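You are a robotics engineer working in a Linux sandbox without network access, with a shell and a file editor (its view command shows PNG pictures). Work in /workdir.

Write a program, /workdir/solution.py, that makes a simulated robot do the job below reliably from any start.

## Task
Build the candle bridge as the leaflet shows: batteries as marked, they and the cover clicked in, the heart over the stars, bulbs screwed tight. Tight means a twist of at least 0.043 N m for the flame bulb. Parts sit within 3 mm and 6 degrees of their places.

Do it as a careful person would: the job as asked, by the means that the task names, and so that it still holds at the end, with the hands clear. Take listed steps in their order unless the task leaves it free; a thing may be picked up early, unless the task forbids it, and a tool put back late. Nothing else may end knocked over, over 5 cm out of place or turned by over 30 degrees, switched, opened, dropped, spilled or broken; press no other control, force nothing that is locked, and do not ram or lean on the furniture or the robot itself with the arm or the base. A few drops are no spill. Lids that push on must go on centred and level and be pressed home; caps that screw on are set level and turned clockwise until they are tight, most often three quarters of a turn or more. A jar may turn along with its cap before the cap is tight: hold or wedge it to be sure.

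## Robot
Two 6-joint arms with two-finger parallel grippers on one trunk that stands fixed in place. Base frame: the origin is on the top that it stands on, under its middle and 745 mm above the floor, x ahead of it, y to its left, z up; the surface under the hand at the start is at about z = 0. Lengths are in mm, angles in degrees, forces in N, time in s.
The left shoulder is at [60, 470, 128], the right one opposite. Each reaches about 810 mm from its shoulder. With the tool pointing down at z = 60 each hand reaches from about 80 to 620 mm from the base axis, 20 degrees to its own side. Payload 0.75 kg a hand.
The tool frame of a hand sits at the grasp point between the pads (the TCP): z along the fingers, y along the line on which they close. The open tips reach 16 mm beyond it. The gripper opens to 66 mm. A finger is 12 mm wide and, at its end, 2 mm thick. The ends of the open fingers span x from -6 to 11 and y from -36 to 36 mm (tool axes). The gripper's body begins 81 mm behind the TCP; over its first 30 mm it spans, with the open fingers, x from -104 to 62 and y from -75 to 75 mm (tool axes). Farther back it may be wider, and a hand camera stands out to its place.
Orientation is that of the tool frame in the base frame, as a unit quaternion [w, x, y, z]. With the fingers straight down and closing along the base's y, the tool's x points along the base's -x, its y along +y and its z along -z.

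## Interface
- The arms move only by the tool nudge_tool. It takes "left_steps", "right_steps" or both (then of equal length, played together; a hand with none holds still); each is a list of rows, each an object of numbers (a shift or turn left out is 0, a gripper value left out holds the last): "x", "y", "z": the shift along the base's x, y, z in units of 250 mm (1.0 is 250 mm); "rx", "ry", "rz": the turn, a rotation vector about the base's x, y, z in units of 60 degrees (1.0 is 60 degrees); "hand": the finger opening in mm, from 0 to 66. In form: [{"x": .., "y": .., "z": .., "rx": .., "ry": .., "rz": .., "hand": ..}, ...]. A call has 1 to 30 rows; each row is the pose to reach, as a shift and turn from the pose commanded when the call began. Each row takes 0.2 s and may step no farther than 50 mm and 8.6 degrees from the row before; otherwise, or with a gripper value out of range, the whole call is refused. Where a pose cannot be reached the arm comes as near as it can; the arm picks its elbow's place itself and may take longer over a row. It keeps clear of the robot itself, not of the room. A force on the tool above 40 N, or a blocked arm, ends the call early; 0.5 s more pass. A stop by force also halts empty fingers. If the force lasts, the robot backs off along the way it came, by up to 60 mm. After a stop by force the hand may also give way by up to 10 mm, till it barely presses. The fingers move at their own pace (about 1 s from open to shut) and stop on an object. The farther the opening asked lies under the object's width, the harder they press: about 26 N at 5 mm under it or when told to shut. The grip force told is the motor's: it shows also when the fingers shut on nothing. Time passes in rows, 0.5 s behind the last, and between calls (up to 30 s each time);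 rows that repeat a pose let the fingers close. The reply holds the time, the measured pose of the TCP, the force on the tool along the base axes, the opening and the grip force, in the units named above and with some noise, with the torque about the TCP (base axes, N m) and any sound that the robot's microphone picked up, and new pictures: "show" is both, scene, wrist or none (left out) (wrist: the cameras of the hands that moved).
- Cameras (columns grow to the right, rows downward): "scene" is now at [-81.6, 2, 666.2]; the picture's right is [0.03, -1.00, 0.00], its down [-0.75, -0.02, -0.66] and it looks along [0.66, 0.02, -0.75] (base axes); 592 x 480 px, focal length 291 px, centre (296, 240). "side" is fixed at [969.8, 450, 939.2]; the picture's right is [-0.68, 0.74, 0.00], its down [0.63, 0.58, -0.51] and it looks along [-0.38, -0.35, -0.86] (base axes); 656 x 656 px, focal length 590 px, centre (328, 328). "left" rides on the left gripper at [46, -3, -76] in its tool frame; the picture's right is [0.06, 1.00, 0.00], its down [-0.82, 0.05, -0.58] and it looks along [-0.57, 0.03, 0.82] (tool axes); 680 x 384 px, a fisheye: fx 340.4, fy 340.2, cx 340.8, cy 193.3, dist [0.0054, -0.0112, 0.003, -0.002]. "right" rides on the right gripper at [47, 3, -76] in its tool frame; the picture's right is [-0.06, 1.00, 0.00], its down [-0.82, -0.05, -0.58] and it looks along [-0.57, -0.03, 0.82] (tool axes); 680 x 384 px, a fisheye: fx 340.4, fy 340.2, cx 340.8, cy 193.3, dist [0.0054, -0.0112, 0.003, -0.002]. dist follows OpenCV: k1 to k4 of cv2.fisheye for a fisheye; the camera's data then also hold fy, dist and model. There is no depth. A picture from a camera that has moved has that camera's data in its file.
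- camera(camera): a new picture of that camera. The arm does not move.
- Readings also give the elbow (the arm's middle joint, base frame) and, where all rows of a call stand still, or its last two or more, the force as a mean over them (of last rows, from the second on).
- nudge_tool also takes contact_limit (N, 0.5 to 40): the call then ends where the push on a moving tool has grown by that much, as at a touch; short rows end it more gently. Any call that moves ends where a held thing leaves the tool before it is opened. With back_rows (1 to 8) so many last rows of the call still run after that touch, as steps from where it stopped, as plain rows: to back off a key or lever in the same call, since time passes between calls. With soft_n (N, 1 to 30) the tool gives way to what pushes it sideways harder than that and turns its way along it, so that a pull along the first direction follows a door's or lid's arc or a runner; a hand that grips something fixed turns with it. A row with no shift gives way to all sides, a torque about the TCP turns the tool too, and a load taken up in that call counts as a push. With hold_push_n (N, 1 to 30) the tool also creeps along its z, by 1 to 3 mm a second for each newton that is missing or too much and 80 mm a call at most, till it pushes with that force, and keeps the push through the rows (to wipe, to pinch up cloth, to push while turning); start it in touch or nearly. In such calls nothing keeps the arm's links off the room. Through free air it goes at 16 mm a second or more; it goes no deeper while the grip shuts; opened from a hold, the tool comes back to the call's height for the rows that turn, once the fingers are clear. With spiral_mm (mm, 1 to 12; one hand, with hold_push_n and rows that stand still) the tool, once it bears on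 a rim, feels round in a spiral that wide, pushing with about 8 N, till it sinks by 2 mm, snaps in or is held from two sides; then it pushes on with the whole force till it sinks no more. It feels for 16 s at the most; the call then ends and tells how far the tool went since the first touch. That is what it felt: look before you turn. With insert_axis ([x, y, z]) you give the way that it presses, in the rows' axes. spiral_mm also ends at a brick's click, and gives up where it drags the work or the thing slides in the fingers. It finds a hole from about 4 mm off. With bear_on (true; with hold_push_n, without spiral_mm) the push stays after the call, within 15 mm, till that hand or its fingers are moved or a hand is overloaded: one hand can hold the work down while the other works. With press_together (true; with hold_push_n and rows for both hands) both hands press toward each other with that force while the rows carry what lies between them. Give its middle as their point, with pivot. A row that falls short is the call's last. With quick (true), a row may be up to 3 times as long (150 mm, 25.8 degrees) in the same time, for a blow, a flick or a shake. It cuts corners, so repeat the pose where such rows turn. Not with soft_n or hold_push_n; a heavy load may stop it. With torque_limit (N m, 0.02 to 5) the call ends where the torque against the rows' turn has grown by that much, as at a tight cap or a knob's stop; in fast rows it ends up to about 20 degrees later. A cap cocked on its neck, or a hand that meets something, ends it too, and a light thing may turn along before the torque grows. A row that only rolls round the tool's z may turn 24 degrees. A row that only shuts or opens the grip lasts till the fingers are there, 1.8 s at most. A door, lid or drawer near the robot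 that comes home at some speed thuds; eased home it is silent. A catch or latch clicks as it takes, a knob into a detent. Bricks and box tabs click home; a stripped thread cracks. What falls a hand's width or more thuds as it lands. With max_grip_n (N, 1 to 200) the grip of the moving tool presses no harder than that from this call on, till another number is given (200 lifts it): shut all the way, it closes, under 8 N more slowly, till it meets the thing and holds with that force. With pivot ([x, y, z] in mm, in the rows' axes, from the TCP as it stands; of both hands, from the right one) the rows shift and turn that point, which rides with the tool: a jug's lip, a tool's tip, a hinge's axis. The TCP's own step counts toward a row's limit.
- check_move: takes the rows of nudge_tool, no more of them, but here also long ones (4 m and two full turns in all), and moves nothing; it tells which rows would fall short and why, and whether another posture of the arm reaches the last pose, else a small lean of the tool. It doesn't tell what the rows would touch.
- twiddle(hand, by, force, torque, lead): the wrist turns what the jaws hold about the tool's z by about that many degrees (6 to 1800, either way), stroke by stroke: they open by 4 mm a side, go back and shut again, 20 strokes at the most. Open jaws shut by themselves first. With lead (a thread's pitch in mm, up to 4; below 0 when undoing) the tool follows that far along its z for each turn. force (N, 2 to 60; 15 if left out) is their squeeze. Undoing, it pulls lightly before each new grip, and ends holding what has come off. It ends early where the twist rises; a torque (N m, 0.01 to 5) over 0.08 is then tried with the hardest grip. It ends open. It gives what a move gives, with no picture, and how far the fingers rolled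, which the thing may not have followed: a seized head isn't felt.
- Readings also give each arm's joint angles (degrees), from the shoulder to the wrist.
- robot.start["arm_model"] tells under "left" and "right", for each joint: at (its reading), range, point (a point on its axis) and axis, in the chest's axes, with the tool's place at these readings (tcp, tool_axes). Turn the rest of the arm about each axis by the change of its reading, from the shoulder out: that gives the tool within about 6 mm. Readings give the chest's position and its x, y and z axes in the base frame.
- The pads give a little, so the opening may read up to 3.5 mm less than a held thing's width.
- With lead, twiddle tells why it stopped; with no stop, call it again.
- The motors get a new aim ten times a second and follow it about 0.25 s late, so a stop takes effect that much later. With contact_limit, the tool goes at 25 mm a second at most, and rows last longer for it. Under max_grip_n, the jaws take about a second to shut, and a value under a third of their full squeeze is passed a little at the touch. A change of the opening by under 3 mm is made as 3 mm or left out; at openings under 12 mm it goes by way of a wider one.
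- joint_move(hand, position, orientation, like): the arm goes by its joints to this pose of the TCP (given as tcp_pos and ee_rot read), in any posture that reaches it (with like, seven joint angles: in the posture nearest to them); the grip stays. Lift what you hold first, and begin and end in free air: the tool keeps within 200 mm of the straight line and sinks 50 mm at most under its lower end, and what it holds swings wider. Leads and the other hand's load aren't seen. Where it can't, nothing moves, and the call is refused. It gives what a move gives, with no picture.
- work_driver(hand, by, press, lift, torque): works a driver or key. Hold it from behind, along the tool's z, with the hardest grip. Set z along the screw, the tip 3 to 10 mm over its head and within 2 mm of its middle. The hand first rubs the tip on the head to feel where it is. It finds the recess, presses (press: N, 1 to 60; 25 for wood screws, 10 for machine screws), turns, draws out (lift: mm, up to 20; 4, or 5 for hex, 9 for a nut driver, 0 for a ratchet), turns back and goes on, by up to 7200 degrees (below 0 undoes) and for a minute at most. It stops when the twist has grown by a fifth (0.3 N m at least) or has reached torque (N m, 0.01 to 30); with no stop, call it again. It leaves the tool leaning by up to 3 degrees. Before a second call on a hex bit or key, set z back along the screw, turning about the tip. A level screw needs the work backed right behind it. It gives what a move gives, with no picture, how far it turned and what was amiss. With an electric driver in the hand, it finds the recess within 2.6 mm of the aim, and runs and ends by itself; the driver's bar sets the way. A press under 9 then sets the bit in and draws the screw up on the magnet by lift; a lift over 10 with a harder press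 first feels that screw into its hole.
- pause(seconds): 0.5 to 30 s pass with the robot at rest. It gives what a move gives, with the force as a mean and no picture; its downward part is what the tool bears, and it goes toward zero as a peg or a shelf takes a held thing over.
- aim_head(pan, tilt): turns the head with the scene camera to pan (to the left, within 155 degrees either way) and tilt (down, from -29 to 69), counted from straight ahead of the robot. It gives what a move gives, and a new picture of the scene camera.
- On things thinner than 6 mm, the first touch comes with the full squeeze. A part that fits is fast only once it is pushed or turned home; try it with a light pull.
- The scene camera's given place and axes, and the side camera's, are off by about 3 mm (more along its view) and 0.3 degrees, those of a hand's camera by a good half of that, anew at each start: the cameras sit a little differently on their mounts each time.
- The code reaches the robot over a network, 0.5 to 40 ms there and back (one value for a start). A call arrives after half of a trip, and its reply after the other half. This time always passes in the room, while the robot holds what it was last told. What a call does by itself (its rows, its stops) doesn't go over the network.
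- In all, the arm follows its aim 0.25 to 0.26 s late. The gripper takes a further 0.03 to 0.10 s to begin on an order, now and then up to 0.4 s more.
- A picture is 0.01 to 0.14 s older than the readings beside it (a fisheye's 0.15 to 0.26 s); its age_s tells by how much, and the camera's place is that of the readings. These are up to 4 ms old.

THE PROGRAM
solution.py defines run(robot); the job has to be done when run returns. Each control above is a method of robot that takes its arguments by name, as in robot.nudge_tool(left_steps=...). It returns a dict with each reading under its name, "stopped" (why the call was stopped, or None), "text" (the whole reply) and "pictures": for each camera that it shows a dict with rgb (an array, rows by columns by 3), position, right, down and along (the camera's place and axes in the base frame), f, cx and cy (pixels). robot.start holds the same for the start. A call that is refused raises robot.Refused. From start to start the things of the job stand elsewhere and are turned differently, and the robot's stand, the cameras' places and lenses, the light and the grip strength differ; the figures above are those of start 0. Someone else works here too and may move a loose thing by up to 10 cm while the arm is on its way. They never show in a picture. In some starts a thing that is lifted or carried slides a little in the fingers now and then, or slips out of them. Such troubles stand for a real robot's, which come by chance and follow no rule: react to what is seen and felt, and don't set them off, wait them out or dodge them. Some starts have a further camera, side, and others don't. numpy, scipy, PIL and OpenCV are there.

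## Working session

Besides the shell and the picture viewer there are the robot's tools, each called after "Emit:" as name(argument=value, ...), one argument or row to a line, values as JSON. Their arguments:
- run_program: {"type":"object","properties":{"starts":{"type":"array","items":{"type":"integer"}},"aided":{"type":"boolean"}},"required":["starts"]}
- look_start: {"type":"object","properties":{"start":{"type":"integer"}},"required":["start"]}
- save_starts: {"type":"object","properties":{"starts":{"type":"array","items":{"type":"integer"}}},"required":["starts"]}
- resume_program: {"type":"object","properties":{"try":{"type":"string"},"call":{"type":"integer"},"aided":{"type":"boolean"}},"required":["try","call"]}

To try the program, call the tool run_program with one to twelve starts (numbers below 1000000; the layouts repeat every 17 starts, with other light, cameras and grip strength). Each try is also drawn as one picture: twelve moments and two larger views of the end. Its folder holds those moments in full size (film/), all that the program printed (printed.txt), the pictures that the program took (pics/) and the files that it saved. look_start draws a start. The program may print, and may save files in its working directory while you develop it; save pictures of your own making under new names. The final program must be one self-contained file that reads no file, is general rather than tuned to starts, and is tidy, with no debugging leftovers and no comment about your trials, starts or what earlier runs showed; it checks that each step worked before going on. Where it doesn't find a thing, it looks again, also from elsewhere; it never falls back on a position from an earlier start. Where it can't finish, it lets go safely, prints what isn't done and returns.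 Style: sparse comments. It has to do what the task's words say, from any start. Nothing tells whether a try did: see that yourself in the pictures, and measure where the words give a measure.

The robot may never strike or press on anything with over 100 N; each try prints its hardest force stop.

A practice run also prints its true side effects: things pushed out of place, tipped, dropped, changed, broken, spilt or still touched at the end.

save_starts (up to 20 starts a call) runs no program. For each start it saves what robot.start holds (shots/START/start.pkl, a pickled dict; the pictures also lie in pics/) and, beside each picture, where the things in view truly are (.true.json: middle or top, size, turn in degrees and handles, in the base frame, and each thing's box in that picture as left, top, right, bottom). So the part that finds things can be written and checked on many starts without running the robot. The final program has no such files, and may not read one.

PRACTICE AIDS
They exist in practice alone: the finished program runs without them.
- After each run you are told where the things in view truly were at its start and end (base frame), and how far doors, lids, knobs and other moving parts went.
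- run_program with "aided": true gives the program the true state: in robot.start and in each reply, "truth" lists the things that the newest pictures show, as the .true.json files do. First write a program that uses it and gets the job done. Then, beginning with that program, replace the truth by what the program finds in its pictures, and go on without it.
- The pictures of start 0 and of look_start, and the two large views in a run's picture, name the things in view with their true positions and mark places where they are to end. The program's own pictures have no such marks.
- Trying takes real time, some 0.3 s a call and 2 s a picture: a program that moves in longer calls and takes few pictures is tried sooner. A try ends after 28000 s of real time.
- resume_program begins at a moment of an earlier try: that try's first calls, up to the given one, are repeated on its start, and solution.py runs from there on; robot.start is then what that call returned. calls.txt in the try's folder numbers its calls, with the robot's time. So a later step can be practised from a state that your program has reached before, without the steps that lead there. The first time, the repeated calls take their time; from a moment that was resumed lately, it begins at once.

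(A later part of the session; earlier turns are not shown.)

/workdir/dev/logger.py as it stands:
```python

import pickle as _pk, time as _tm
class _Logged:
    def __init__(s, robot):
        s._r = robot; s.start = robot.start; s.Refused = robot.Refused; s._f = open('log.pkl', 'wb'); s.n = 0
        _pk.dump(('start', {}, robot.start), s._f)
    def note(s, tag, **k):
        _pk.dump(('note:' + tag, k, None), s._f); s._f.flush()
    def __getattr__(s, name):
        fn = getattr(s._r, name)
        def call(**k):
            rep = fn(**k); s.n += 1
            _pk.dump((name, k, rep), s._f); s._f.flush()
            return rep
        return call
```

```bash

    def stroke_for(self, arm, i, tilt):
        """The longest run of headings through which the hand can roll round a bulb at that tilt."""
        belly, toward = carry(self.parts['bulb'][i].pose, Z * BELLY), arm.bearing(pos(self.post(i)))
        own = [self.parts[kind][i] for kind in DRESSING]
        best, run = [], []
        for off in range(160, -161, -10):
            T = at(*belly) @ downward(toward + off, tilt, toward) @ at(z=-10)
            free = (tilt * abs(np.sin(off * RAD)) < 6.5 and arm.reaches(T, 7)
                    and self.clearance(arm, [T], own, 28)[0] > 4)
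            run = run + [toward + off] if free else []
            best = max(best, run, key=len)
        return best

    def screw(self, i):
        bulb = self.parts['bulb'][i]
        for tilt, arm in ((tilt, arm) for tilt in range(0, 20, 2) for arm in self.arms):
            heads = self.stroke_for(arm, i, tilt)
            if len(heads) > 4:
                break
        else:
            raise Trouble('no arm reaches the bulb')
        self.park(self.other(arm))
        toward, running = arm.bearing(pos(self.post(i))), self.running[arm.side]

        def hold(T, head=heads[0]):
            return at(*carry(T, Z * BELLY)) @ downward(head, tilt, toward) @ at(z=-10)

        def seen():
            view = arm.look()
            self.sight(arm, self.plinth, view)
            fit = Fit(view, bulb.shape, bulb.pose, slack(1.5, 1.5, 1.5, 0), camera=False)
            if not fit.good(.5, 15):
                raise Trouble('the bulb is not in its socket')
            return fit.pose
        middle = heads[len(heads) // 2]
        self.overlook(arm, carry(bulb.pose, Z * 50), toward, 25)
        T = seen()
        arm.fingers(30)
        self.travel(arm, arm.within(up(hold(T, middle), 42)))
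        arm.go(hold(T, middle), 10.)
        arm.roll(middle - heads[0])
        squeeze = 10
        while self.turned[i] < 2200:
            arm.settle(hold(seen()), .35, 1.)
            arm.fingers(0, max_grip_n=squeeze)
            if not 15 < arm.opening < 21:
                raise Trouble('missed the bulb')
            arm.bear(arm.pose, 2)
            rolled, tight = 0, False
            while rolled + 20 <= heads[0] - heads[-1] and not tight:
                arm.roll(20)
                rolled += 20
                usual = np.median(running + [.04] * 3)
                twists = [arm.twist]
                while twists[0] > usual + .045 and len(twists) < 5:
                    arm.roll(2.5)
                    rolled += 2.5
                    twists.append(arm.twist)
                tight = len(twists) > 1 and np.mean(twists[1:]) > usual + .05
                running.append(twists[0])
            self.turned[i] += rolled
            bulb.place[2, 3] = STEPS[i] + POST_TALL - np.interp(self.turned[i], (0, 1080), (LOOSE_DEPTH, TIGHT_DEPTH))
            arm.rest()
            arm.fingers(28)
            if tight:
                self.withdraw(arm)
                return
            arm.roll(-rolled)
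            squeeze += 2 * (self.turned[i] > 1350)
        raise Trouble('the bulb does not come tight')

    # ---- the whole

    def steps(self):
        yield 'survey', self.survey
        yield 'making room', self.make_room
        yield 'plinth', self.carry_plinth
        for seat, cell in enumerate(self.cells):
            yield f'battery {seat + 1}', partial(self.fit_cell, cell, seat)
        yield 'cover', self.fit_cover
        yield 'arch', self.fit_arch
        for kind in DRESSING:
            for i in ORDER:
                yield f'{kind} {i + 1}', partial(self.dress, kind, i)
                if kind == 'bulb':
                    yield f'tightening bulb {i + 1}', partial(self.screw, i)
        for arm in self.arms:
            yield 'clearing the hands', partial(self.park, arm)

    def attempt(self, name, step):
        for _ in range(4):
            try:
                step()
                return True
            except (Trouble, self.robot.Refused) as trouble:
                print(f'{name}: {trouble}')
                self.recover()
        return False


def tilt_of(place):
    """The tilt at which a hand holds a round part upright."""
    axis = place[:3, 2]
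    return np.degrees(np.arctan2(-axis[0], -axis[2]))


def run(robot):
    job = Job(robot)
    for name, step in job.steps():
        if not job.attempt(name, step):
            print(f'not done: {name} and all after it')
            return
    print('the candle bridge is built')
P
cat >> src/35_find.py <<'P'


# For each large thing: colour, height, length, width, headings, where to seek it, and its origin's offset.
LARGE = {'plinth': ('red', 30, 336, 90, range(0, 180, 4), (230, 720), (-620, 620), 0),
         'left tray': ('green', 8, 340, 250, range(-44, 46, 3), (230, 720), (100, 700), 0),
         'right tray': ('green', 8, 340, 250, range(-44, 46, 3), (230, 720), (-700, 0), 0),
         'leaflet': ('pale', 0, 188, 420, range(-20, 21, 2), (0, 330), (-420, 420), 94)}
P
sed -i 's/def scan(view, colour, level, long, wide, yaws, xs=(230, 720), ys=(-620, 620), cell=4.):/def scan(view, colour, height, long, wide, yaws, xs, ys, cell=4.):/; s/0 \* x + level/0 * x + height/' src/35_find.py
sed -i 's/^import cv2$/from functools import partial\n\nimport cv2/; s/from scipy.ndimage import gaussian_filter1d, map_coordinates/from scipy.ndimage import gaussian_filter1d/' src/10_geom.py
cd dev && python3 -c "
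from tools import *
for t in (0,20):
    place=inv(downward(-70,t)@TIPS); print(tilt_of(place))
for d in (42,55):
    class A: mount=MOUNTS['left']
    T=vantage(A,np.zeros(3),-100,d)@A.mount; print(T[:3,2],np.degrees(np.arcsin(-T[2,2])),heading(T[:3,2]))
"
```

```text
7.0167092985348775e-15
20.000000000000004
[-0.1  -0.74 -0.67] 41.94767013127081 -97.33925273050946
[-0.07 -0.57 -0.82] 54.92967974511628 -96.55500999942402
```

```bash
cd /workdir && ls && wc -l src/*.py dev/*.py && cat dev/build.sh
```

```text
__pycache__
dev
old
pics
runs
shots
solution.py
src
start0
tmp
   118 src/10_geom.py
   276 src/20_shapes.py
   204 src/30_view.py
    46 src/35_find.py
   307 src/40_arm.py
   147 src/45_bench.py
   114 src/50_job.py
   420 src/60_steps.py
    11 dev/b1.py
    46 dev/base0.py
    29 dev/c1.py
    30 dev/c2.py
    57 dev/devlib.py
    28 dev/e1.py
    76 dev/e2.py
    54 dev/e3.py
    22 dev/f1.py
    35 dev/f2.py
    16 dev/f3.py
    31 dev/f4.py
    19 dev/f5.py
    48 dev/g1.py
     9 dev/g2.py
    15 dev/g3.py
    25 dev/k1.py
    41 dev/k2.py
    26 dev/k3.py
    16 dev/k4.py
    16 dev/k5.py
    29 dev/k6.py
    27 dev/k7.py
    12 dev/leaf.py
     7 dev/lg.py
    15 dev/logger.py
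    15 dev/m1.py
    10 dev/m2.py
    16 dev/m3.py
    11 dev/m4.py
     8 dev/m5.py
    16 dev/mont.py
    47 dev/p1.py
    16 dev/p2.py
    17 dev/p3.py
     6 dev/pk.py
     2 dev/q1.py
    48 dev/r1.py
     8 dev/r2.py
    13 dev/s1.py
    12 dev/s2.py
    18 dev/sum.py
    10 dev/sum2.py
    13 dev/t1.py
    83 dev/tools.py
     9 dev/top.py
    63 dev/vis0.py
    26 dev/x1.py
    92 dev/x10.py
    76 dev/x11.py
    97 dev/x12.py
    37 dev/x12b.py
     9 dev/x13.py
    15 dev/x2.py
     4 dev/x3.py
    37 dev/x4.py
    52 dev/x5.py
    43 dev/x6.py
    45 dev/x7.py
    51 dev/x8.py
    57 dev/x9.py
    60 dev/xlib.py
  3514 total
#!/bin/bash
# build.sh            -> final solution;  build.sh exp.py -> library + logger + experiment
cd /workdir
out=solution.py; : > $out
for f in src/*.py; do cat $f >> $out; printf '\n\n' >> $out; done
if [ -n "$1" ]; then cat dev/logger.py dev/devlib.py $1 >> $out; else python3 - <<'P'
s=open('/workdir/solution.py').read().rstrip('\n')+'\n'; open('/workdir/solution.py','w').write(s)
P
fi
python3 -m py_compile $out && echo built
```

```bash
cd /workdir && cat src/10_geom.py src/20_shapes.py
```

```text
"""Builds the advent candle bridge: batteries, cover, arch, drip rings, sleeves, bulbs.

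Parts are located by fitting their edges in the hand cameras. The same fits calibrate each arm, whose
readings are off by degrees. Lengths are in mm and angles in degrees; poses are 4x4 matrices.
"""
from functools import partial

import cv2
import numpy as np
from scipy.ndimage import gaussian_filter1d
from scipy.spatial import ConvexHull
from scipy.spatial.transform import Rotation

X, Y, Z = np.eye(3)
RAD = np.pi / 180


# ---------------------------------------------------------------- geometry

def unit(v):
    return v / (np.linalg.norm(v, axis=-1, keepdims=True) + 1e-12)


def norm(v):
    return float(np.linalg.norm(v))


def wrap(angle):
    return (angle + 180) % 360 - 180


def heading(v):
    return np.degrees(np.arctan2(v[1], v[0]))


def angle_between(a, b):
    return np.degrees(np.arccos(np.clip(unit(a) @ unit(b), -1, 1)))


def at(x=0., y=0., z=0.):
    T = np.eye(4)
    T[:3, 3] = x, y, z
    return T


def turn(vector):
    T = np.eye(4)
    T[:3, :3] = cv2.Rodrigues(np.asarray(vector, float) * RAD)[0]
    return T


def flat(x, y, z, yaw):
    return at(x, y, z) @ turn(Z * yaw)


def pos(T):
    return T[:3, 3].copy()


def yaw_of(T):
    return heading(T[:3, 0])


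def lean_of(T):
    return angle_between(T[:3, 2], Z)


def rotvec(T):
    return Rotation.from_matrix(T[:3, :3]).as_rotvec(degrees=True)


def inv(T):
    return np.linalg.inv(T)


def carry(T, points):
    return np.asarray(points, float) @ T[:3, :3].T + T[:3, 3]


def shifted(T, shift):
    return at(*shift) @ T


def up(T, height):
    return shifted(T, Z * height)


def level(T):
    return flat(*pos(T), yaw_of(T))


def upright(T):
    """T turned the shortest way that makes its z vertical."""
    return twisted(T, np.r_[0, 0, 0, unit(np.cross(T[:3, 2], Z)) * lean_of(T)])


def twisted(T, twist, about=None):
    """T turned by twist[3:] about a point (its own origin by default), then shifted by twist[:3]."""
    about = pos(T) if about is None else about
    return at(*(about + twist[:3])) @ turn(twist[3:]) @ at(*-about) @ T


def twist_between(A, B):
    return np.r_[pos(B) - pos(A), rotvec(B @ inv(A))]


def lever(r):
    """Maps a twist about a point to the same twist about the point r further on."""
    A = np.eye(6)
    A[:3, 3:] = np.cross(np.eye(3), r).T * RAD
    return A


def downward(yaw, tilt=0., toward=None):
    """Fingers down with the camera facing yaw; the tips are swung out by tilt toward a heading."""
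    toward = yaw if toward is None else toward
    return turn(Z * toward) @ turn(-Y * tilt) @ turn(Z * (yaw - toward)) @ turn(Y * 180)


# ---------------------------------------------------------------- part models

# An edge is sought as a rise, from outside to inside, of one of these mixes of log R, G, B, or as any change.
MIXES = np.array([[1, -1, 0], [.33, .33, .33], [-.33, -.33, -.33], [-.6, 0, .6], [.6, 0, -.6], [-1.2, 1.2, 0],
                  [1, -2, 1], [0, 0, .8], [0, 0, 0]], np.float32)
RED, LIGHT, DARK, BLUE, GOLD, GREEN, GREY, PALE, ANY = range(len(MIXES))


class Shape:
    """Visible edges and occluding convex solids of a rigid thing."""

    def __init__(self):
        self.sharp, self.round, self.solids, self.corners = [], [], [], []

    def solid(self, points):
        self.solids.append(np.unique(ConvexHull(points).equations.round(5), axis=0))
        self.corners.append(np.array(points, float))
        return self

    def box(self, low, high):
        return self.solid([(x, y, z) for x in (low[0], high[0]) for y in (low[1], high[1]) for z in (low[2], high[2])])

    def edge(self, a, b, face, side, kind, crease=None, gap=4.):
        """An edge of the face with normal `face`; `side` is the normal of the face beyond it."""
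        a, b = np.array(a, float), np.array(b, float)
        n = max(2, int(norm(b - a) / gap))
        points = a + (np.arange(n)[:, None] + .7) / (n + .4) * (b - a)
        self._add(points, unit(b - a), face, side, kind, crease)
        return self

    def _add(self, points, along, face, side, kind, crease):
        columns = [np.broadcast_to(v, points.shape) for v in (points, along, face, side)]
        kinds = np.tile([-1 if k is None else k for k in (kind, crease)], (len(points), 1))
        self.sharp.append(np.hstack(columns + [kinds]))

    def outline(self, corners, face, kind, crease=None, gap=4., hole=False, skip=()):
        corners = np.array(corners, float)
        area = np.cross(corners, np.roll(corners, -1, 0)).sum(0) @ face
        for i, (a, b) in enumerate(zip(corners, np.roll(corners, -1, 0))):
            if i not in skip:
                side = unit(np.cross(b - a, face)) * np.sign(area) * (-1 if hole else 1)
                self.edge(a, b, face, side, kind, crease, gap)
        return self

    def circle(self, centre, radius, face, kind, crease=None, hole=False, n=28):
        u = unit(np.cross(face, X if abs(face[0]) < .9 else Y))
        t = np.arange(n)[:, None] * 2 * np.pi / n
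        out = np.cos(t) * u + np.sin(t) * np.cross(face, u)
        self._add(np.array(centre) + radius * out, np.cross(face, out), face, -out if hole else out, kind, crease)
        return self

    def foot(self, centre, radius, axis, kind, n=28):
        """The far rim of a cylinder, seen past its wall."""
        u = unit(np.cross(axis, X if abs(axis[0]) < .9 else Y))
        t = np.arange(n)[:, None] * 2 * np.pi / n
        out = np.cos(t) * u + np.sin(t) * np.cross(axis, u)
        self._add(np.array(centre) + radius * out, np.cross(axis, out), out, -axis, kind, None)
        return self

    def turned(self, origin, axis, profile, kind, gap=3., solid=True):
        """The silhouette of a body of revolution; profile lists (height, radius)."""
        h, r = np.array(profile, float).T
        if kind is not None:
            n = max(2, int((h[-1] - h[0]) / gap))
            s = h[0] + (np.arange(n) + .6) / (n + .2) * (h[-1] - h[0])
            slope = (np.interp(s + .5, h, r) - np.interp(s - .5, h, r))
            self.round.append(np.c_[np.array(origin) + s[:, None] * axis, np.tile(axis, (n, 1)),
                                    np.interp(s, h, r), slope, np.full(n, kind)])
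        if solid:
            u = unit(np.cross(axis, X if abs(axis[0]) < .9 else Y))
            t = np.arange(12)[:, None] * np.pi / 6
            out = np.cos(t) * u + np.sin(t) * np.cross(axis, u)
            few = slice(None, None, max(1, len(h) // 4))
            self.solid(np.vstack([np.array(origin) + a * axis + b * out for a, b in zip(h[few], r[few])]))
        return self

    def block(self, low, high, kind, crease=None, gap=4., solid=True):
        (a, b, c), (d, e, f) = low, high
        top = np.array([(a, b, f), (d, b, f), (d, e, f), (a, e, f)], float)
        self.outline(top, Z, kind, crease, gap)
        for i, normal in enumerate((-Y, X, Y, -X)):
            p, q, down = top[i], top[(i + 1) % 4], Z * (c - f)
            self.outline([p, q, q + down, p + down], normal, kind, gap=gap, skip=(0,))
        return self.box(low, high) if solid else self

    def add(self, other, T=np.eye(4), edges=True):
        R = T[:3, :3]
        for s in other.sharp if edges else ():
            self.sharp.append(np.c_[carry(T, s[:, :3]), (s[:, 3:12].reshape(-1, 3) @ R.T).reshape(-1, 9), s[:, 12:]])
        for s in other.round if edges else ():
            self.round.append(np.c_[carry(T, s[:, :3]), s[:, 3:6] @ R.T, s[:, 6:]])
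        self.solids += [s @ inv(T) for s in other.solids]
        self.corners += [carry(T, c) for c in other.corners]
        return self

    def gap(self, points):
        """How far each point lies outside the solids."""
        planes = np.vstack(self.solids)
        firsts = np.cumsum([0] + [len(s) for s in self.solids[:-1]])
        return np.maximum.reduceat(points @ planes[:, :3].T + planes[:, 3], firsts, axis=-1).min(-1)

    def hides(self, eye, points, spare=1.5, grow=0.):
        ray = points - eye
        end = 1 - spare / np.linalg.norm(ray, axis=1)
        hidden = np.zeros(len(points), bool)
        for planes in self.solids:
            rate = ray @ planes[:, :3].T
            t = -(planes[:, :3] @ eye + planes[:, 3] - grow) / np.where(abs(rate) < 1e-9, 1e-9, rate)
            enter = np.where(rate < 0, t, 0).max(1)
            hidden |= enter < np.minimum(np.where(rate >= 0, t, np.inf).min(1), end)
        return hidden

    def edges(self, eye):
        """Points on visible edges, the outward normals of their planes of sight, and their kinds."""
        found = []
        if self.sharp:
            s = np.vstack(self.sharp)
            p, along, face, side = s[:, 0:3], s[:, 3:6], s[:, 6:9], s[:, 9:12]
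            sight = unit(eye - p)
            facing = (side * sight).sum(1)
            kind = np.where(facing > 0, s[:, 13], s[:, 12])
            kind = np.where((facing > 0) & (facing < .04) & (s[:, 12] != s[:, 13]), -1, kind)
            out = unit(np.cross(sight, along))
            across = np.cross(along, face)
            out *= np.sign((out * across).sum(1) * (across * side).sum(1))[:, None]
            found.append(np.c_[p, out, kind][((face * sight).sum(1) > .08) & (kind >= 0)])
        if self.round:
            s = np.vstack(self.round)
            centre, axis, r, slope = s[:, 0:3], s[:, 3:6], s[:, 6], s[:, 7]
            height = ((eye - centre) * axis).sum(1)
            radial = eye - centre - height[:, None] * axis
            c = (r + slope * height) / (np.linalg.norm(radial, axis=1) + 1e-9)
            for sign in (1, -1):
                out = (c[:, None] * unit(radial)
                       + sign * np.sqrt(np.clip(1 - c * c, 0, 1))[:, None] * np.cross(axis, unit(radial)))
                found.append(np.c_[centre + r[:, None] * out, unit(out - slope[:, None] * axis), s[:, 8]][abs(c) < .97])
        e = np.vstack(found)
        e = e[~self.hides(eye, e[:, :3], grow=-.4)]
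        return e[:, :3], e[:, 3:6], e[:, 6].astype(int)


def rectangle(x, length, width, z):
    return [(x + a * length / 2, b * width / 2, z) for a, b in ((-1, -1), (1, -1), (1, 1), (-1, 1))]


PLINTH_TOP, SEAT_Z, SEATS = 42., 21., (-61., 0., 61.)
POSTS, STEPS, POST_TALL, TENON = (-120., -60., 0., 60., 120.), (34., 69., 104., 69., 34.), 70.3, 17.6
ARCH_Z, RING_FLOOR, BELLY, LOOSE_DEPTH, TIGHT_DEPTH = 42.5, 3.1, 22., 6., 9.6
TRAY_Z, TRAY_LONG, TRAY_WIDE, TRAY_RIM = 4., 340., 250., 14.
SHEET = np.array([(0., -210, 0), (0, 210, 0), (-148, 210, 257), (-148, -210, 257)])
FLAME = [(10, 6), (13, 7.6), (17, 9.5), (22, 9.7), (27, 9.4), (33, 7.65), (39, 5.8), (45, 3.25), (50, .95)]


def plinth_shape(marks=(0, 0, 0)):
    """Origin under its middle; the stars face -y. Each seat's mark has its plus end toward the given heading."""
    s = Shape().block((-168, -38, 0), (168, 38, PLINTH_TOP), RED, LIGHT, 6, solid=False)
    for low, high in (((-168, -38), (168, -28.2)), ((-168, 28.2), (168, 38)),
                      ((-168, -38), (-92.2, 38)), ((92.2, -38), (168, 38))):
        s.box((*low, 0), (*high, PLINTH_TOP))
    for x in (-135, 135):
        s.outline(rectangle(x, 31, 19, PLINTH_TOP), Z, LIGHT, LIGHT, 3, hole=True)
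    s.outline(rectangle(0, 184.4, 56.4, PLINTH_TOP), Z, RED, LIGHT, 4, hole=True)
    mark = Shape().outline(rectangle(-6.2, 32.6, 20.4, 0), Z, BLUE, BLUE, 4, skip=(1, 3))
    mark.edge((10.1, -9, 0), (10.1, 9, 0), Z, X, BLUE, BLUE, 3)
    for x, way in zip(SEATS, marks):
        s.add(mark, flat(x, 0, 8.2, way))
    for x in (-91.5, -30.5, 30.5, 91.5):
        s.box((x - 5.5, -9, 8), (x + 5.5, 9, 27))
    return s


def ring_shape():
    s = Shape().turned((0, 0, 0), Z, [(0, 18), (12, 18)], GOLD, solid=False).foot((0, 0, 0), 18, Z, GOLD)
    s.circle((0, 0, 12), 18.05, Z, GOLD, LIGHT, n=36).circle((0, 0, 12), 15.75, Z, ANY, ANY, hole=True, n=32)
    s.circle((0, 0, RING_FLOOR), 7.3, Z, ANY, ANY, hole=True, n=20)
    for k in range(12):
        s.solid(carry(turn(Z * 30 * k), [(r, g * r * .27, z) for r in (15.5, 17.4) for g in (-1, 1) for z in (0, 12)]))
    return s


def sleeve_shape():
    s = Shape().turned((0, 0, 0), Z, [(0, 10.9), (65, 10.9)], PALE).foot((0, 0, 0), 10.9, Z, PALE, 24)
    return s.circle((0, 0, 65), 10.9, Z, PALE, LIGHT).circle((0, 0, 65), 7.3, Z, LIGHT, LIGHT, hole=True)


def bulb_shape():
    """Origin under its screw base."""
    return Shape().turned((0, 0, 0), Z, FLAME, GOLD, gap=1.2)


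def cell_shape():
    """Origin in its middle, x toward the white plus end."""
    s = Shape().turned((0, 0, 0), X, [(-23.5, 13), (10, 13)], BLUE, gap=2., solid=False)
    s.turned((0, 0, 0), X, [(12, 13), (22, 13)], LIGHT, gap=2., solid=False)
    s.foot((-24.5, 0, 0), 12.5, X, BLUE).foot((11, 0, 0), 13, -X, BLUE).foot((22.8, 0, 0), 12.5, -X, LIGHT)
    return s.turned((0, 0, 0), X, [(-24.5, 13), (22.8, 13)], None)


def cover_shape(kind=GREY):
    """Origin under the middle of its plate."""
    s = Shape().outline(rectangle(0, 190, 60, 2.8), Z, kind, kind, gap=3).box((-95, -30, -4), (95, 30, 3))
    return s.block((-17.5, -5.4, 3), (17.5, 5.4, 16.5), ANY, gap=3)


def post_shape():
    s = Shape().turned((0, 0, 0), Z, [(0, 6.5), (POST_TALL, 6.5)], None)
    s.turned((0, 0, 0), Z, [(1, 6.5), (58, 6.5)], ANY, solid=False).foot((0, 0, 0), 6.5, Z, DARK, 12)
    s.turned((0, 0, 0), Z, [(60, 6.5), (69.5, 6.5)], ANY, solid=False).foot((0, 0, 58.9), 6.5, Z, GOLD, 14)
    return s.circle((0, 0, POST_TALL), 4.65, Z, LIGHT, LIGHT, hole=True, n=24)


def arch_shape():
    """Origin between the shoulders of its tenons; the heart faces -y."""
    s = Shape()
    half = [(0, 67.3), (113.3, 0), (154.8, 0), (154.8, 34), (90, 34), (90, 69), (30, 69), (30, 104)]
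    profile = half + [(-x, z) for x, z in half[:0:-1]]
    for y in (-11.85, 11.85):
        s.outline([(x, y, z) for x, z in profile], Y * np.sign(y), ANY, ANY, gap=5)
    for (x, long), z in zip(((-122.4, 64.8), (-60, 60), (0, 60), (60, 60), (122.4, 64.8)), STEPS):
        s.outline(rectangle(x, long, 23.7, z), Z, ANY, gap=5, skip=(3,) if x > 0 else (1,) if x < 0 else ())
    for sign in (-1, 1):
        for piece in ([(0, 67.3), (30, 49.5), (30, 104), (0, 104)], [(30, 49.5), (90, 13.8), (90, 69), (30, 69)],
                      [(90, 13.8), (113.3, 0), (154.8, 0), (154.8, 34), (90, 34)]):
            s.solid([(sign * x, y, z) for x, z in piece for y in (-11.85, 11.85)])
        s.block((sign * 135 - 15.1, -9, -TENON), (sign * 135 + 15.1, 9, 0), ANY, gap=2)
    for x, z in zip(POSTS, STEPS):
        s.add(post_shape(), at(x, 0, z))
    return s


def tray_shape():
    s = Shape()
    for axis, along, a, b in ((X, Y, TRAY_LONG / 2, TRAY_WIDE / 2), (Y, X, TRAY_WIDE / 2, TRAY_LONG / 2)):
        for out in (axis, -axis):
            ends = [out * a + along * (b - 20) * k for k in (-1, 1)]
            wall = unit(out - .35 * Z)
            s.edge(ends[0] + Z * TRAY_RIM, ends[1] + Z * TRAY_RIM, Z, wall, GREEN, gap=6)
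            s.edge(ends[0] - 5 * out, ends[1] - 5 * out, wall, -Z, GREEN, gap=6)
            s.solid([end - out * k + Z * z for end in ends for k, z in ((6, 0), (9, 0), (1, TRAY_RIM), (5, TRAY_RIM))])
    return s


def leaflet_shape():
    """Origin in the middle of the sheet's foot, which faces x."""
    normal = unit(np.array([257., 0, 148]))
    s = Shape().outline(SHEET, normal, PALE, gap=10).outline(SHEET, -normal, PALE, gap=10)
    s.outline(rectangle(-95, 188, 420, 1), Z, BLUE, BLUE, gap=8, skip=(1,))
    return s.solid(np.vstack([SHEET, SHEET - 2 * normal]))


def upper_arm_shape():
    """Origin at the shoulder, z along the link."""
    return Shape().solid([(x, sign * y, z) for sign in (-1, 1) for x, y, z in (
        (-22, 20, -15), (22, 20, -15), (-22, 47, 262), (-22, 47, 325), (82, 47, 272), (82, 47, 325))])


def finger_shape(opening):
    """The fingers in the tool frame."""
    s = Shape()
    rows = [(17.5, -3, 8, -.1, 3.3), (-20, -18, 14, 3.5, 25.8), (-38, -29, 20, 3.6, 27), (-50, -34, 30, 4.5, 28),
            (-70, -37, 30, 6, 28)]
    for sign in (-1, 1):
        for pair in zip(rows, rows[1:]):
            s.solid([(x, sign * (opening / 2 + y), z) for z, *xy in pair for x in xy[:2] for y in xy[2:]])
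    return s


def fingertip_shape(opening):
    s = Shape()
    for sign in (-1, 1):
        a, b, c, d, e = (np.array([(-2.37, .43, 17.12), (7.51, .43, 17.12), (-15.54, 4.05, -20), (7.51, 3.18, 17.12),
                                   (13.41, 25.31, -20)]) + Y * opening / 2) * (1, sign, 1)
        s.edge(a, b, -sign * Y, Z, DARK, gap=1.).edge(a, c, -sign * Y, -X, DARK, gap=2.)
        s.edge(d, e, X, sign * Y, DARK, gap=2.)
    return s
```

```bash
cd /workdir && cat src/30_view.py
```

```text
# ---------------------------------------------------------------- pictures and fitting

class View:
    """A picture with the pose of its camera and whatever blocks its sight."""

    def __init__(self, picture):
        self.rgb = picture['rgb'].astype(np.float32)
        u, _, v = np.linalg.svd(np.c_[picture['right'], picture['down'], picture['along']])
        self.pose = at(*picture['position'])
        self.pose[:3, :3] = u @ v
        self.f = np.array([picture['f'], picture.get('fy', picture['f'])])
        self.centre = np.array([picture['cx'], picture['cy']]) - .5
        self.dist = picture.get('dist')
        self.log = np.log(cv2.GaussianBlur(self.rgb, (0, 0), .8) + 12)
        self.blocker = Shape()
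        self.doubt = np.zeros((6, 0))
        self._slopes = {}

    def _bend(self, t):
        return t * (1 + t * t * np.polyval(self.dist[::-1], t * t))

    def pixels(self, q):
        if self.dist is None:
            return q[..., :2] / np.maximum(q[..., 2:], 1e-3) * self.f + self.centre
        r = np.hypot(q[..., 0], q[..., 1]) + 1e-9
        t = np.minimum(np.arctan2(r, q[..., 2]), 1.5)
        return q[..., :2] * (self._bend(t) / r)[..., None] * self.f + self.centre

    def project(self, points):
        return self.pixels(carry(inv(self.pose), points))

    def mm_per_px(self, q):
        return np.linalg.norm(q, axis=-1) / self.f[0]

    def rays(self, uv):
        m = (np.asarray(uv, float) - self.centre) / self.f
        r = np.linalg.norm(m, axis=-1, keepdims=True) + 1e-9
        t = np.arctan(r) if self.dist is None else r
        for _ in range(0 if self.dist is None else 4):
            t = t + r - self._bend(t)
        return np.concatenate([m / r * np.sin(t), np.cos(t)], -1) @ self.pose[:3, :3].T

    def on_level(self, uv, z):
        d = self.rays(uv)
        return pos(self.pose) + d * (z - self.pose[2, 3]) / np.minimum(d[..., 2:], -.02)

    def inside(self, uv, rim=4):
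        h, w = self.rgb.shape[:2]
        ok = (uv[..., 0] > rim) & (uv[..., 0] < w - 1 - rim) & (uv[..., 1] > rim) & (uv[..., 1] < h - 1 - rim)
        return ok if self.dist is None else ok & (np.linalg.norm(uv - self.centre, axis=-1) < 355)

    def clear(self, q):
        """Which points (camera frame) the picture can show."""
        return self.inside(self.pixels(q)) & ~self.blocker.hides(np.zeros(3), q, spare=0, grow=1.2)

    def slopes(self, blur):
        if blur not in self._slopes:
            smooth = cv2.GaussianBlur(self.log, (0, 0), blur)
            self._slopes[blur] = [np.gradient(smooth, axis=a) * 2.5 * np.hypot(blur, 1.3) for a in (1, 0)]
        return self._slopes[blur]

    def sample(self, image, uv):
        uv = uv.astype(np.float32)
        return cv2.remap(image, uv[..., 0], uv[..., 1], cv2.INTER_LINEAR, borderMode=cv2.BORDER_REPLICATE)


class Fit:
    """Fits a shape to a view. The columns of `slack` are the one-sigma twists that its pose may take."""

    def __init__(self, view, shape, pose, slack, camera=True, search=True):
        self.view, self.shape, self.prior = view, shape, pose
        self.doubt = view.doubt if camera else np.zeros((6, 0))
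        self.k = self.doubt.shape[1]
        self.slack = slack
        self.basis = np.c_[-lever(pos(pose) - pos(view.pose)) @ self.doubt, slack]
        self.z = np.zeros(self.basis.shape[1])
        self.information = np.zeros((len(self.z),) * 2)
        self.seen = self.matched = 0
        self.scatter = np.inf
        best = None
        for z in self._starts() if search else [self.z]:
            self.z = z
            for reach in (7, 5, 3.5, 2.5, 2.5):
                self._refine(reach)
            merit = self.matched - .4 * self.seen - self.z @ self.z
            if best is None or merit > best[0]:
                best = merit, self.z, self.information, self.seen, self.matched, self.scatter
        _, self.z, self.information, self.seen, self.matched, self.scatter = best
        self.camera, self.pose = self._poses(self.z)
        self.share = self.matched / max(self.seen, 1)

    def _poses(self, z):
        return (twisted(self.view.pose, self.doubt @ z[:self.k]), twisted(self.prior, self.slack @ z[self.k:]))

    def _edges(self, z, everywhere=False):
        camera, pose = self._poses(z)
        T = inv(camera) @ pose
        p, out, kind = self.shape.edges(pos(inv(T)))
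        q, out = carry(T, p), out @ T[:3, :3].T
        keep = self.view.inside(self.view.pixels(q), -30) if everywhere else self.view.clear(q)
        q, out, kind = q[keep], out[keep], kind[keep]
        R = camera[:3, :3]
        arm = (q - pos(T)) @ R.T
        basis = np.c_[-lever(pos(pose) - pos(camera)) @ self.doubt, self.slack]
        moves = basis[None, :3] + np.cross(basis[3:].T[None] * RAD, arm[:, None]).transpose(0, 2, 1)
        return q, out, kind, np.einsum('ji,njk->nik', R, moves)

    def _starts(self):
        """Promising poses from a random search over the prior, narrowed in rounds."""
        view, rng = self.view, np.random.default_rng(0)
        q, out, kind, moves = self._edges(self.z, everywhere=True)
        if len(q) < 6:
            return [self.z]
        pick = rng.permutation(len(q))[:220]
        q, out, kind, moves = q[pick], out[pick], kind[pick], moves[pick]
        uv, mix = view.pixels(q), MIXES[np.where(kind == ANY, LIGHT, kind)]
        normal = unit(view.pixels(q + .2 * out) - uv)
        grid = np.stack(np.meshgrid(np.arange(0, view.rgb.shape[1], 4.), np.arange(0, view.rgb.shape[0], 4.)), -1)
        rays = view.rays(grid.reshape(-1, 2)) @ view.pose[:3, :3]
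        usable = view.clear(rays * np.median(np.linalg.norm(q, axis=1))).reshape(grid.shape[:2]).astype(np.float32)
        sensitivity = (view.pixels(q[:, None] + .02 * moves.transpose(0, 2, 1)) - uv[:, None]) / .02
        gain, axes = np.linalg.eigh(np.einsum('nia,nja->ij', sensitivity, sensitivity) / len(q))
        gain = np.sqrt(np.maximum(gain, 1e-9))
        if gain.max() < 1.5:
            return [self.z]

        def score(zs, blur):
            p = view.pixels(q + np.einsum('nik,sk->sni', moves, zs))
            gx, gy = (np.einsum('snc,nc->sn', view.sample(g, p), mix) for g in view.slopes(blur))
            rise = -(gx * normal[:, 0] + gy * normal[:, 1])
            rise = np.where(kind == ANY, abs(rise), rise)
            rise = np.clip((rise - .6 * abs(gx * normal[:, 1] - gy * normal[:, 0])) / .3, 0, 1)
            ok = view.sample(usable, p / 4) * view.inside(p)
            return (rise * ok + .25 * (1 - ok)).mean(1) - .004 * (zs * zs).sum(1)

        live = gain > .7
        zs = (rng.normal(size=(int(np.clip(60 * gain.max(), 300, 3000)), len(gain))) * 1.3 * live) @ axes.T
        starts = zs[:0]
        for blur, step in ((5., 7.), (5., 5.), (3., 3.5), (3., 2.5), (1.5, 2.), (1.5, 0.)):
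            if blur > gain.max() and step:
                continue
            order = np.argsort(-score(zs, blur))
            starts = []
            for z in zs[order[:400]]:
                if len(starts) < 12 and all(norm((z - s) @ axes * gain) > 3 + step for s in starts):
                    starts.append(z)
            noise = rng.normal(size=(70 * len(starts), len(gain))) * np.minimum(step / gain, .8) * live
            zs = np.vstack([starts, np.repeat(starts, 70, 0) + noise @ axes.T])
        return starts[:3]

    def _offsets(self, q, out, kind, reach):
        """How far out (px) the picture's edge lies from each model point, and how sure that is."""
        view = self.view
        t = np.arange(-reach - 4, reach + 4.1, .5)
        uv = view.pixels(q[:, None] + out[:, None] * (view.mm_per_px(q)[:, None] * t)[..., None])
        slope = -gaussian_filter1d(view.sample(view.log, uv), 1.5, axis=1, order=1) * 8
        rise = np.where(kind[:, None] == ANY, .5 * np.linalg.norm(slope, axis=2),
                        np.einsum('ntc,nc->nt', slope, MIXES[kind]))
        peak = (rise[:, 8:-8] >= rise[:, 7:-9]) & (rise[:, 8:-8] >= rise[:, 9:-7])
        merit = np.minimum(rise[:, 8:-8], .5) * peak * np.exp(-.5 * (t[8:-8] / reach) ** 2)
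        rows, i = np.arange(len(q)), merit.argmax(1) + 8
        strength = np.where(merit.max(1) > 0, rise[rows, i], 0)

        # The edge lies where the colour changes fastest between the colours on its two sides.
        colour = view.sample(view.rgb, uv)
        change = unit(colour[rows, i + 5] - colour[rows, i - 5])
        steep = gaussian_filter1d(np.einsum('ntc,nc->nt', colour, change), 2., order=1)
        i = i - 3 + steep[rows[:, None], i[:, None] + np.arange(-3, 4)].argmax(1)
        a, b, c = steep[rows, i - 1], steep[rows, i], steep[rows, i + 1]
        offset = t[i] + .25 * np.clip((a - c) / np.minimum(a - 2 * b + c, -1e-6), -1, 1)
        return offset, np.clip((strength - .05) / .1, 0, 1)

    def _refine(self, reach):
        q, out, kind, moves = self._edges(self.z)
        self.seen, self.matched = len(q), 0
        if len(q) < 4:
            return
        offset, sure = self._offsets(q, out, kind, reach)
        J = np.einsum('ni,nik->nk', out, moves) / self.view.mm_per_px(q)[:, None]
        step, spread = np.zeros(len(self.z)), reach / 4
        for _ in range(6):
            miss = offset - J @ step
            weight = sure / (1 + (miss / spread) ** 2) ** 2 / (1.5 * spread) ** 2
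            self.information = J.T @ (weight[:, None] * J)
            step = np.linalg.solve(self.information + np.eye(len(step)), J.T @ (weight * offset) - self.z)
        self.z = self.z + step
        miss = abs(offset - J @ step)
        good = (sure > .3) & (miss < 1.2)
        self.matched = int(good.sum())
        self.scatter = float(np.sqrt(np.mean(miss[good] ** 2))) if good.any() else np.inf

    def spread(self):
        """The one-sigma twists that remain of the pose as the camera sees it."""
        return self.basis @ np.linalg.cholesky(np.linalg.inv(self.information + np.eye(len(self.z))))

    def good(self, share=.55, count=20):
        return self.share >= share and self.matched >= count


def slack(shift=0., rise=0., tilt=0., spin=0.):
    """Twists for a thing that stands on a level surface."""
    return np.diag([shift, shift, rise, tilt, tilt, spin])
```

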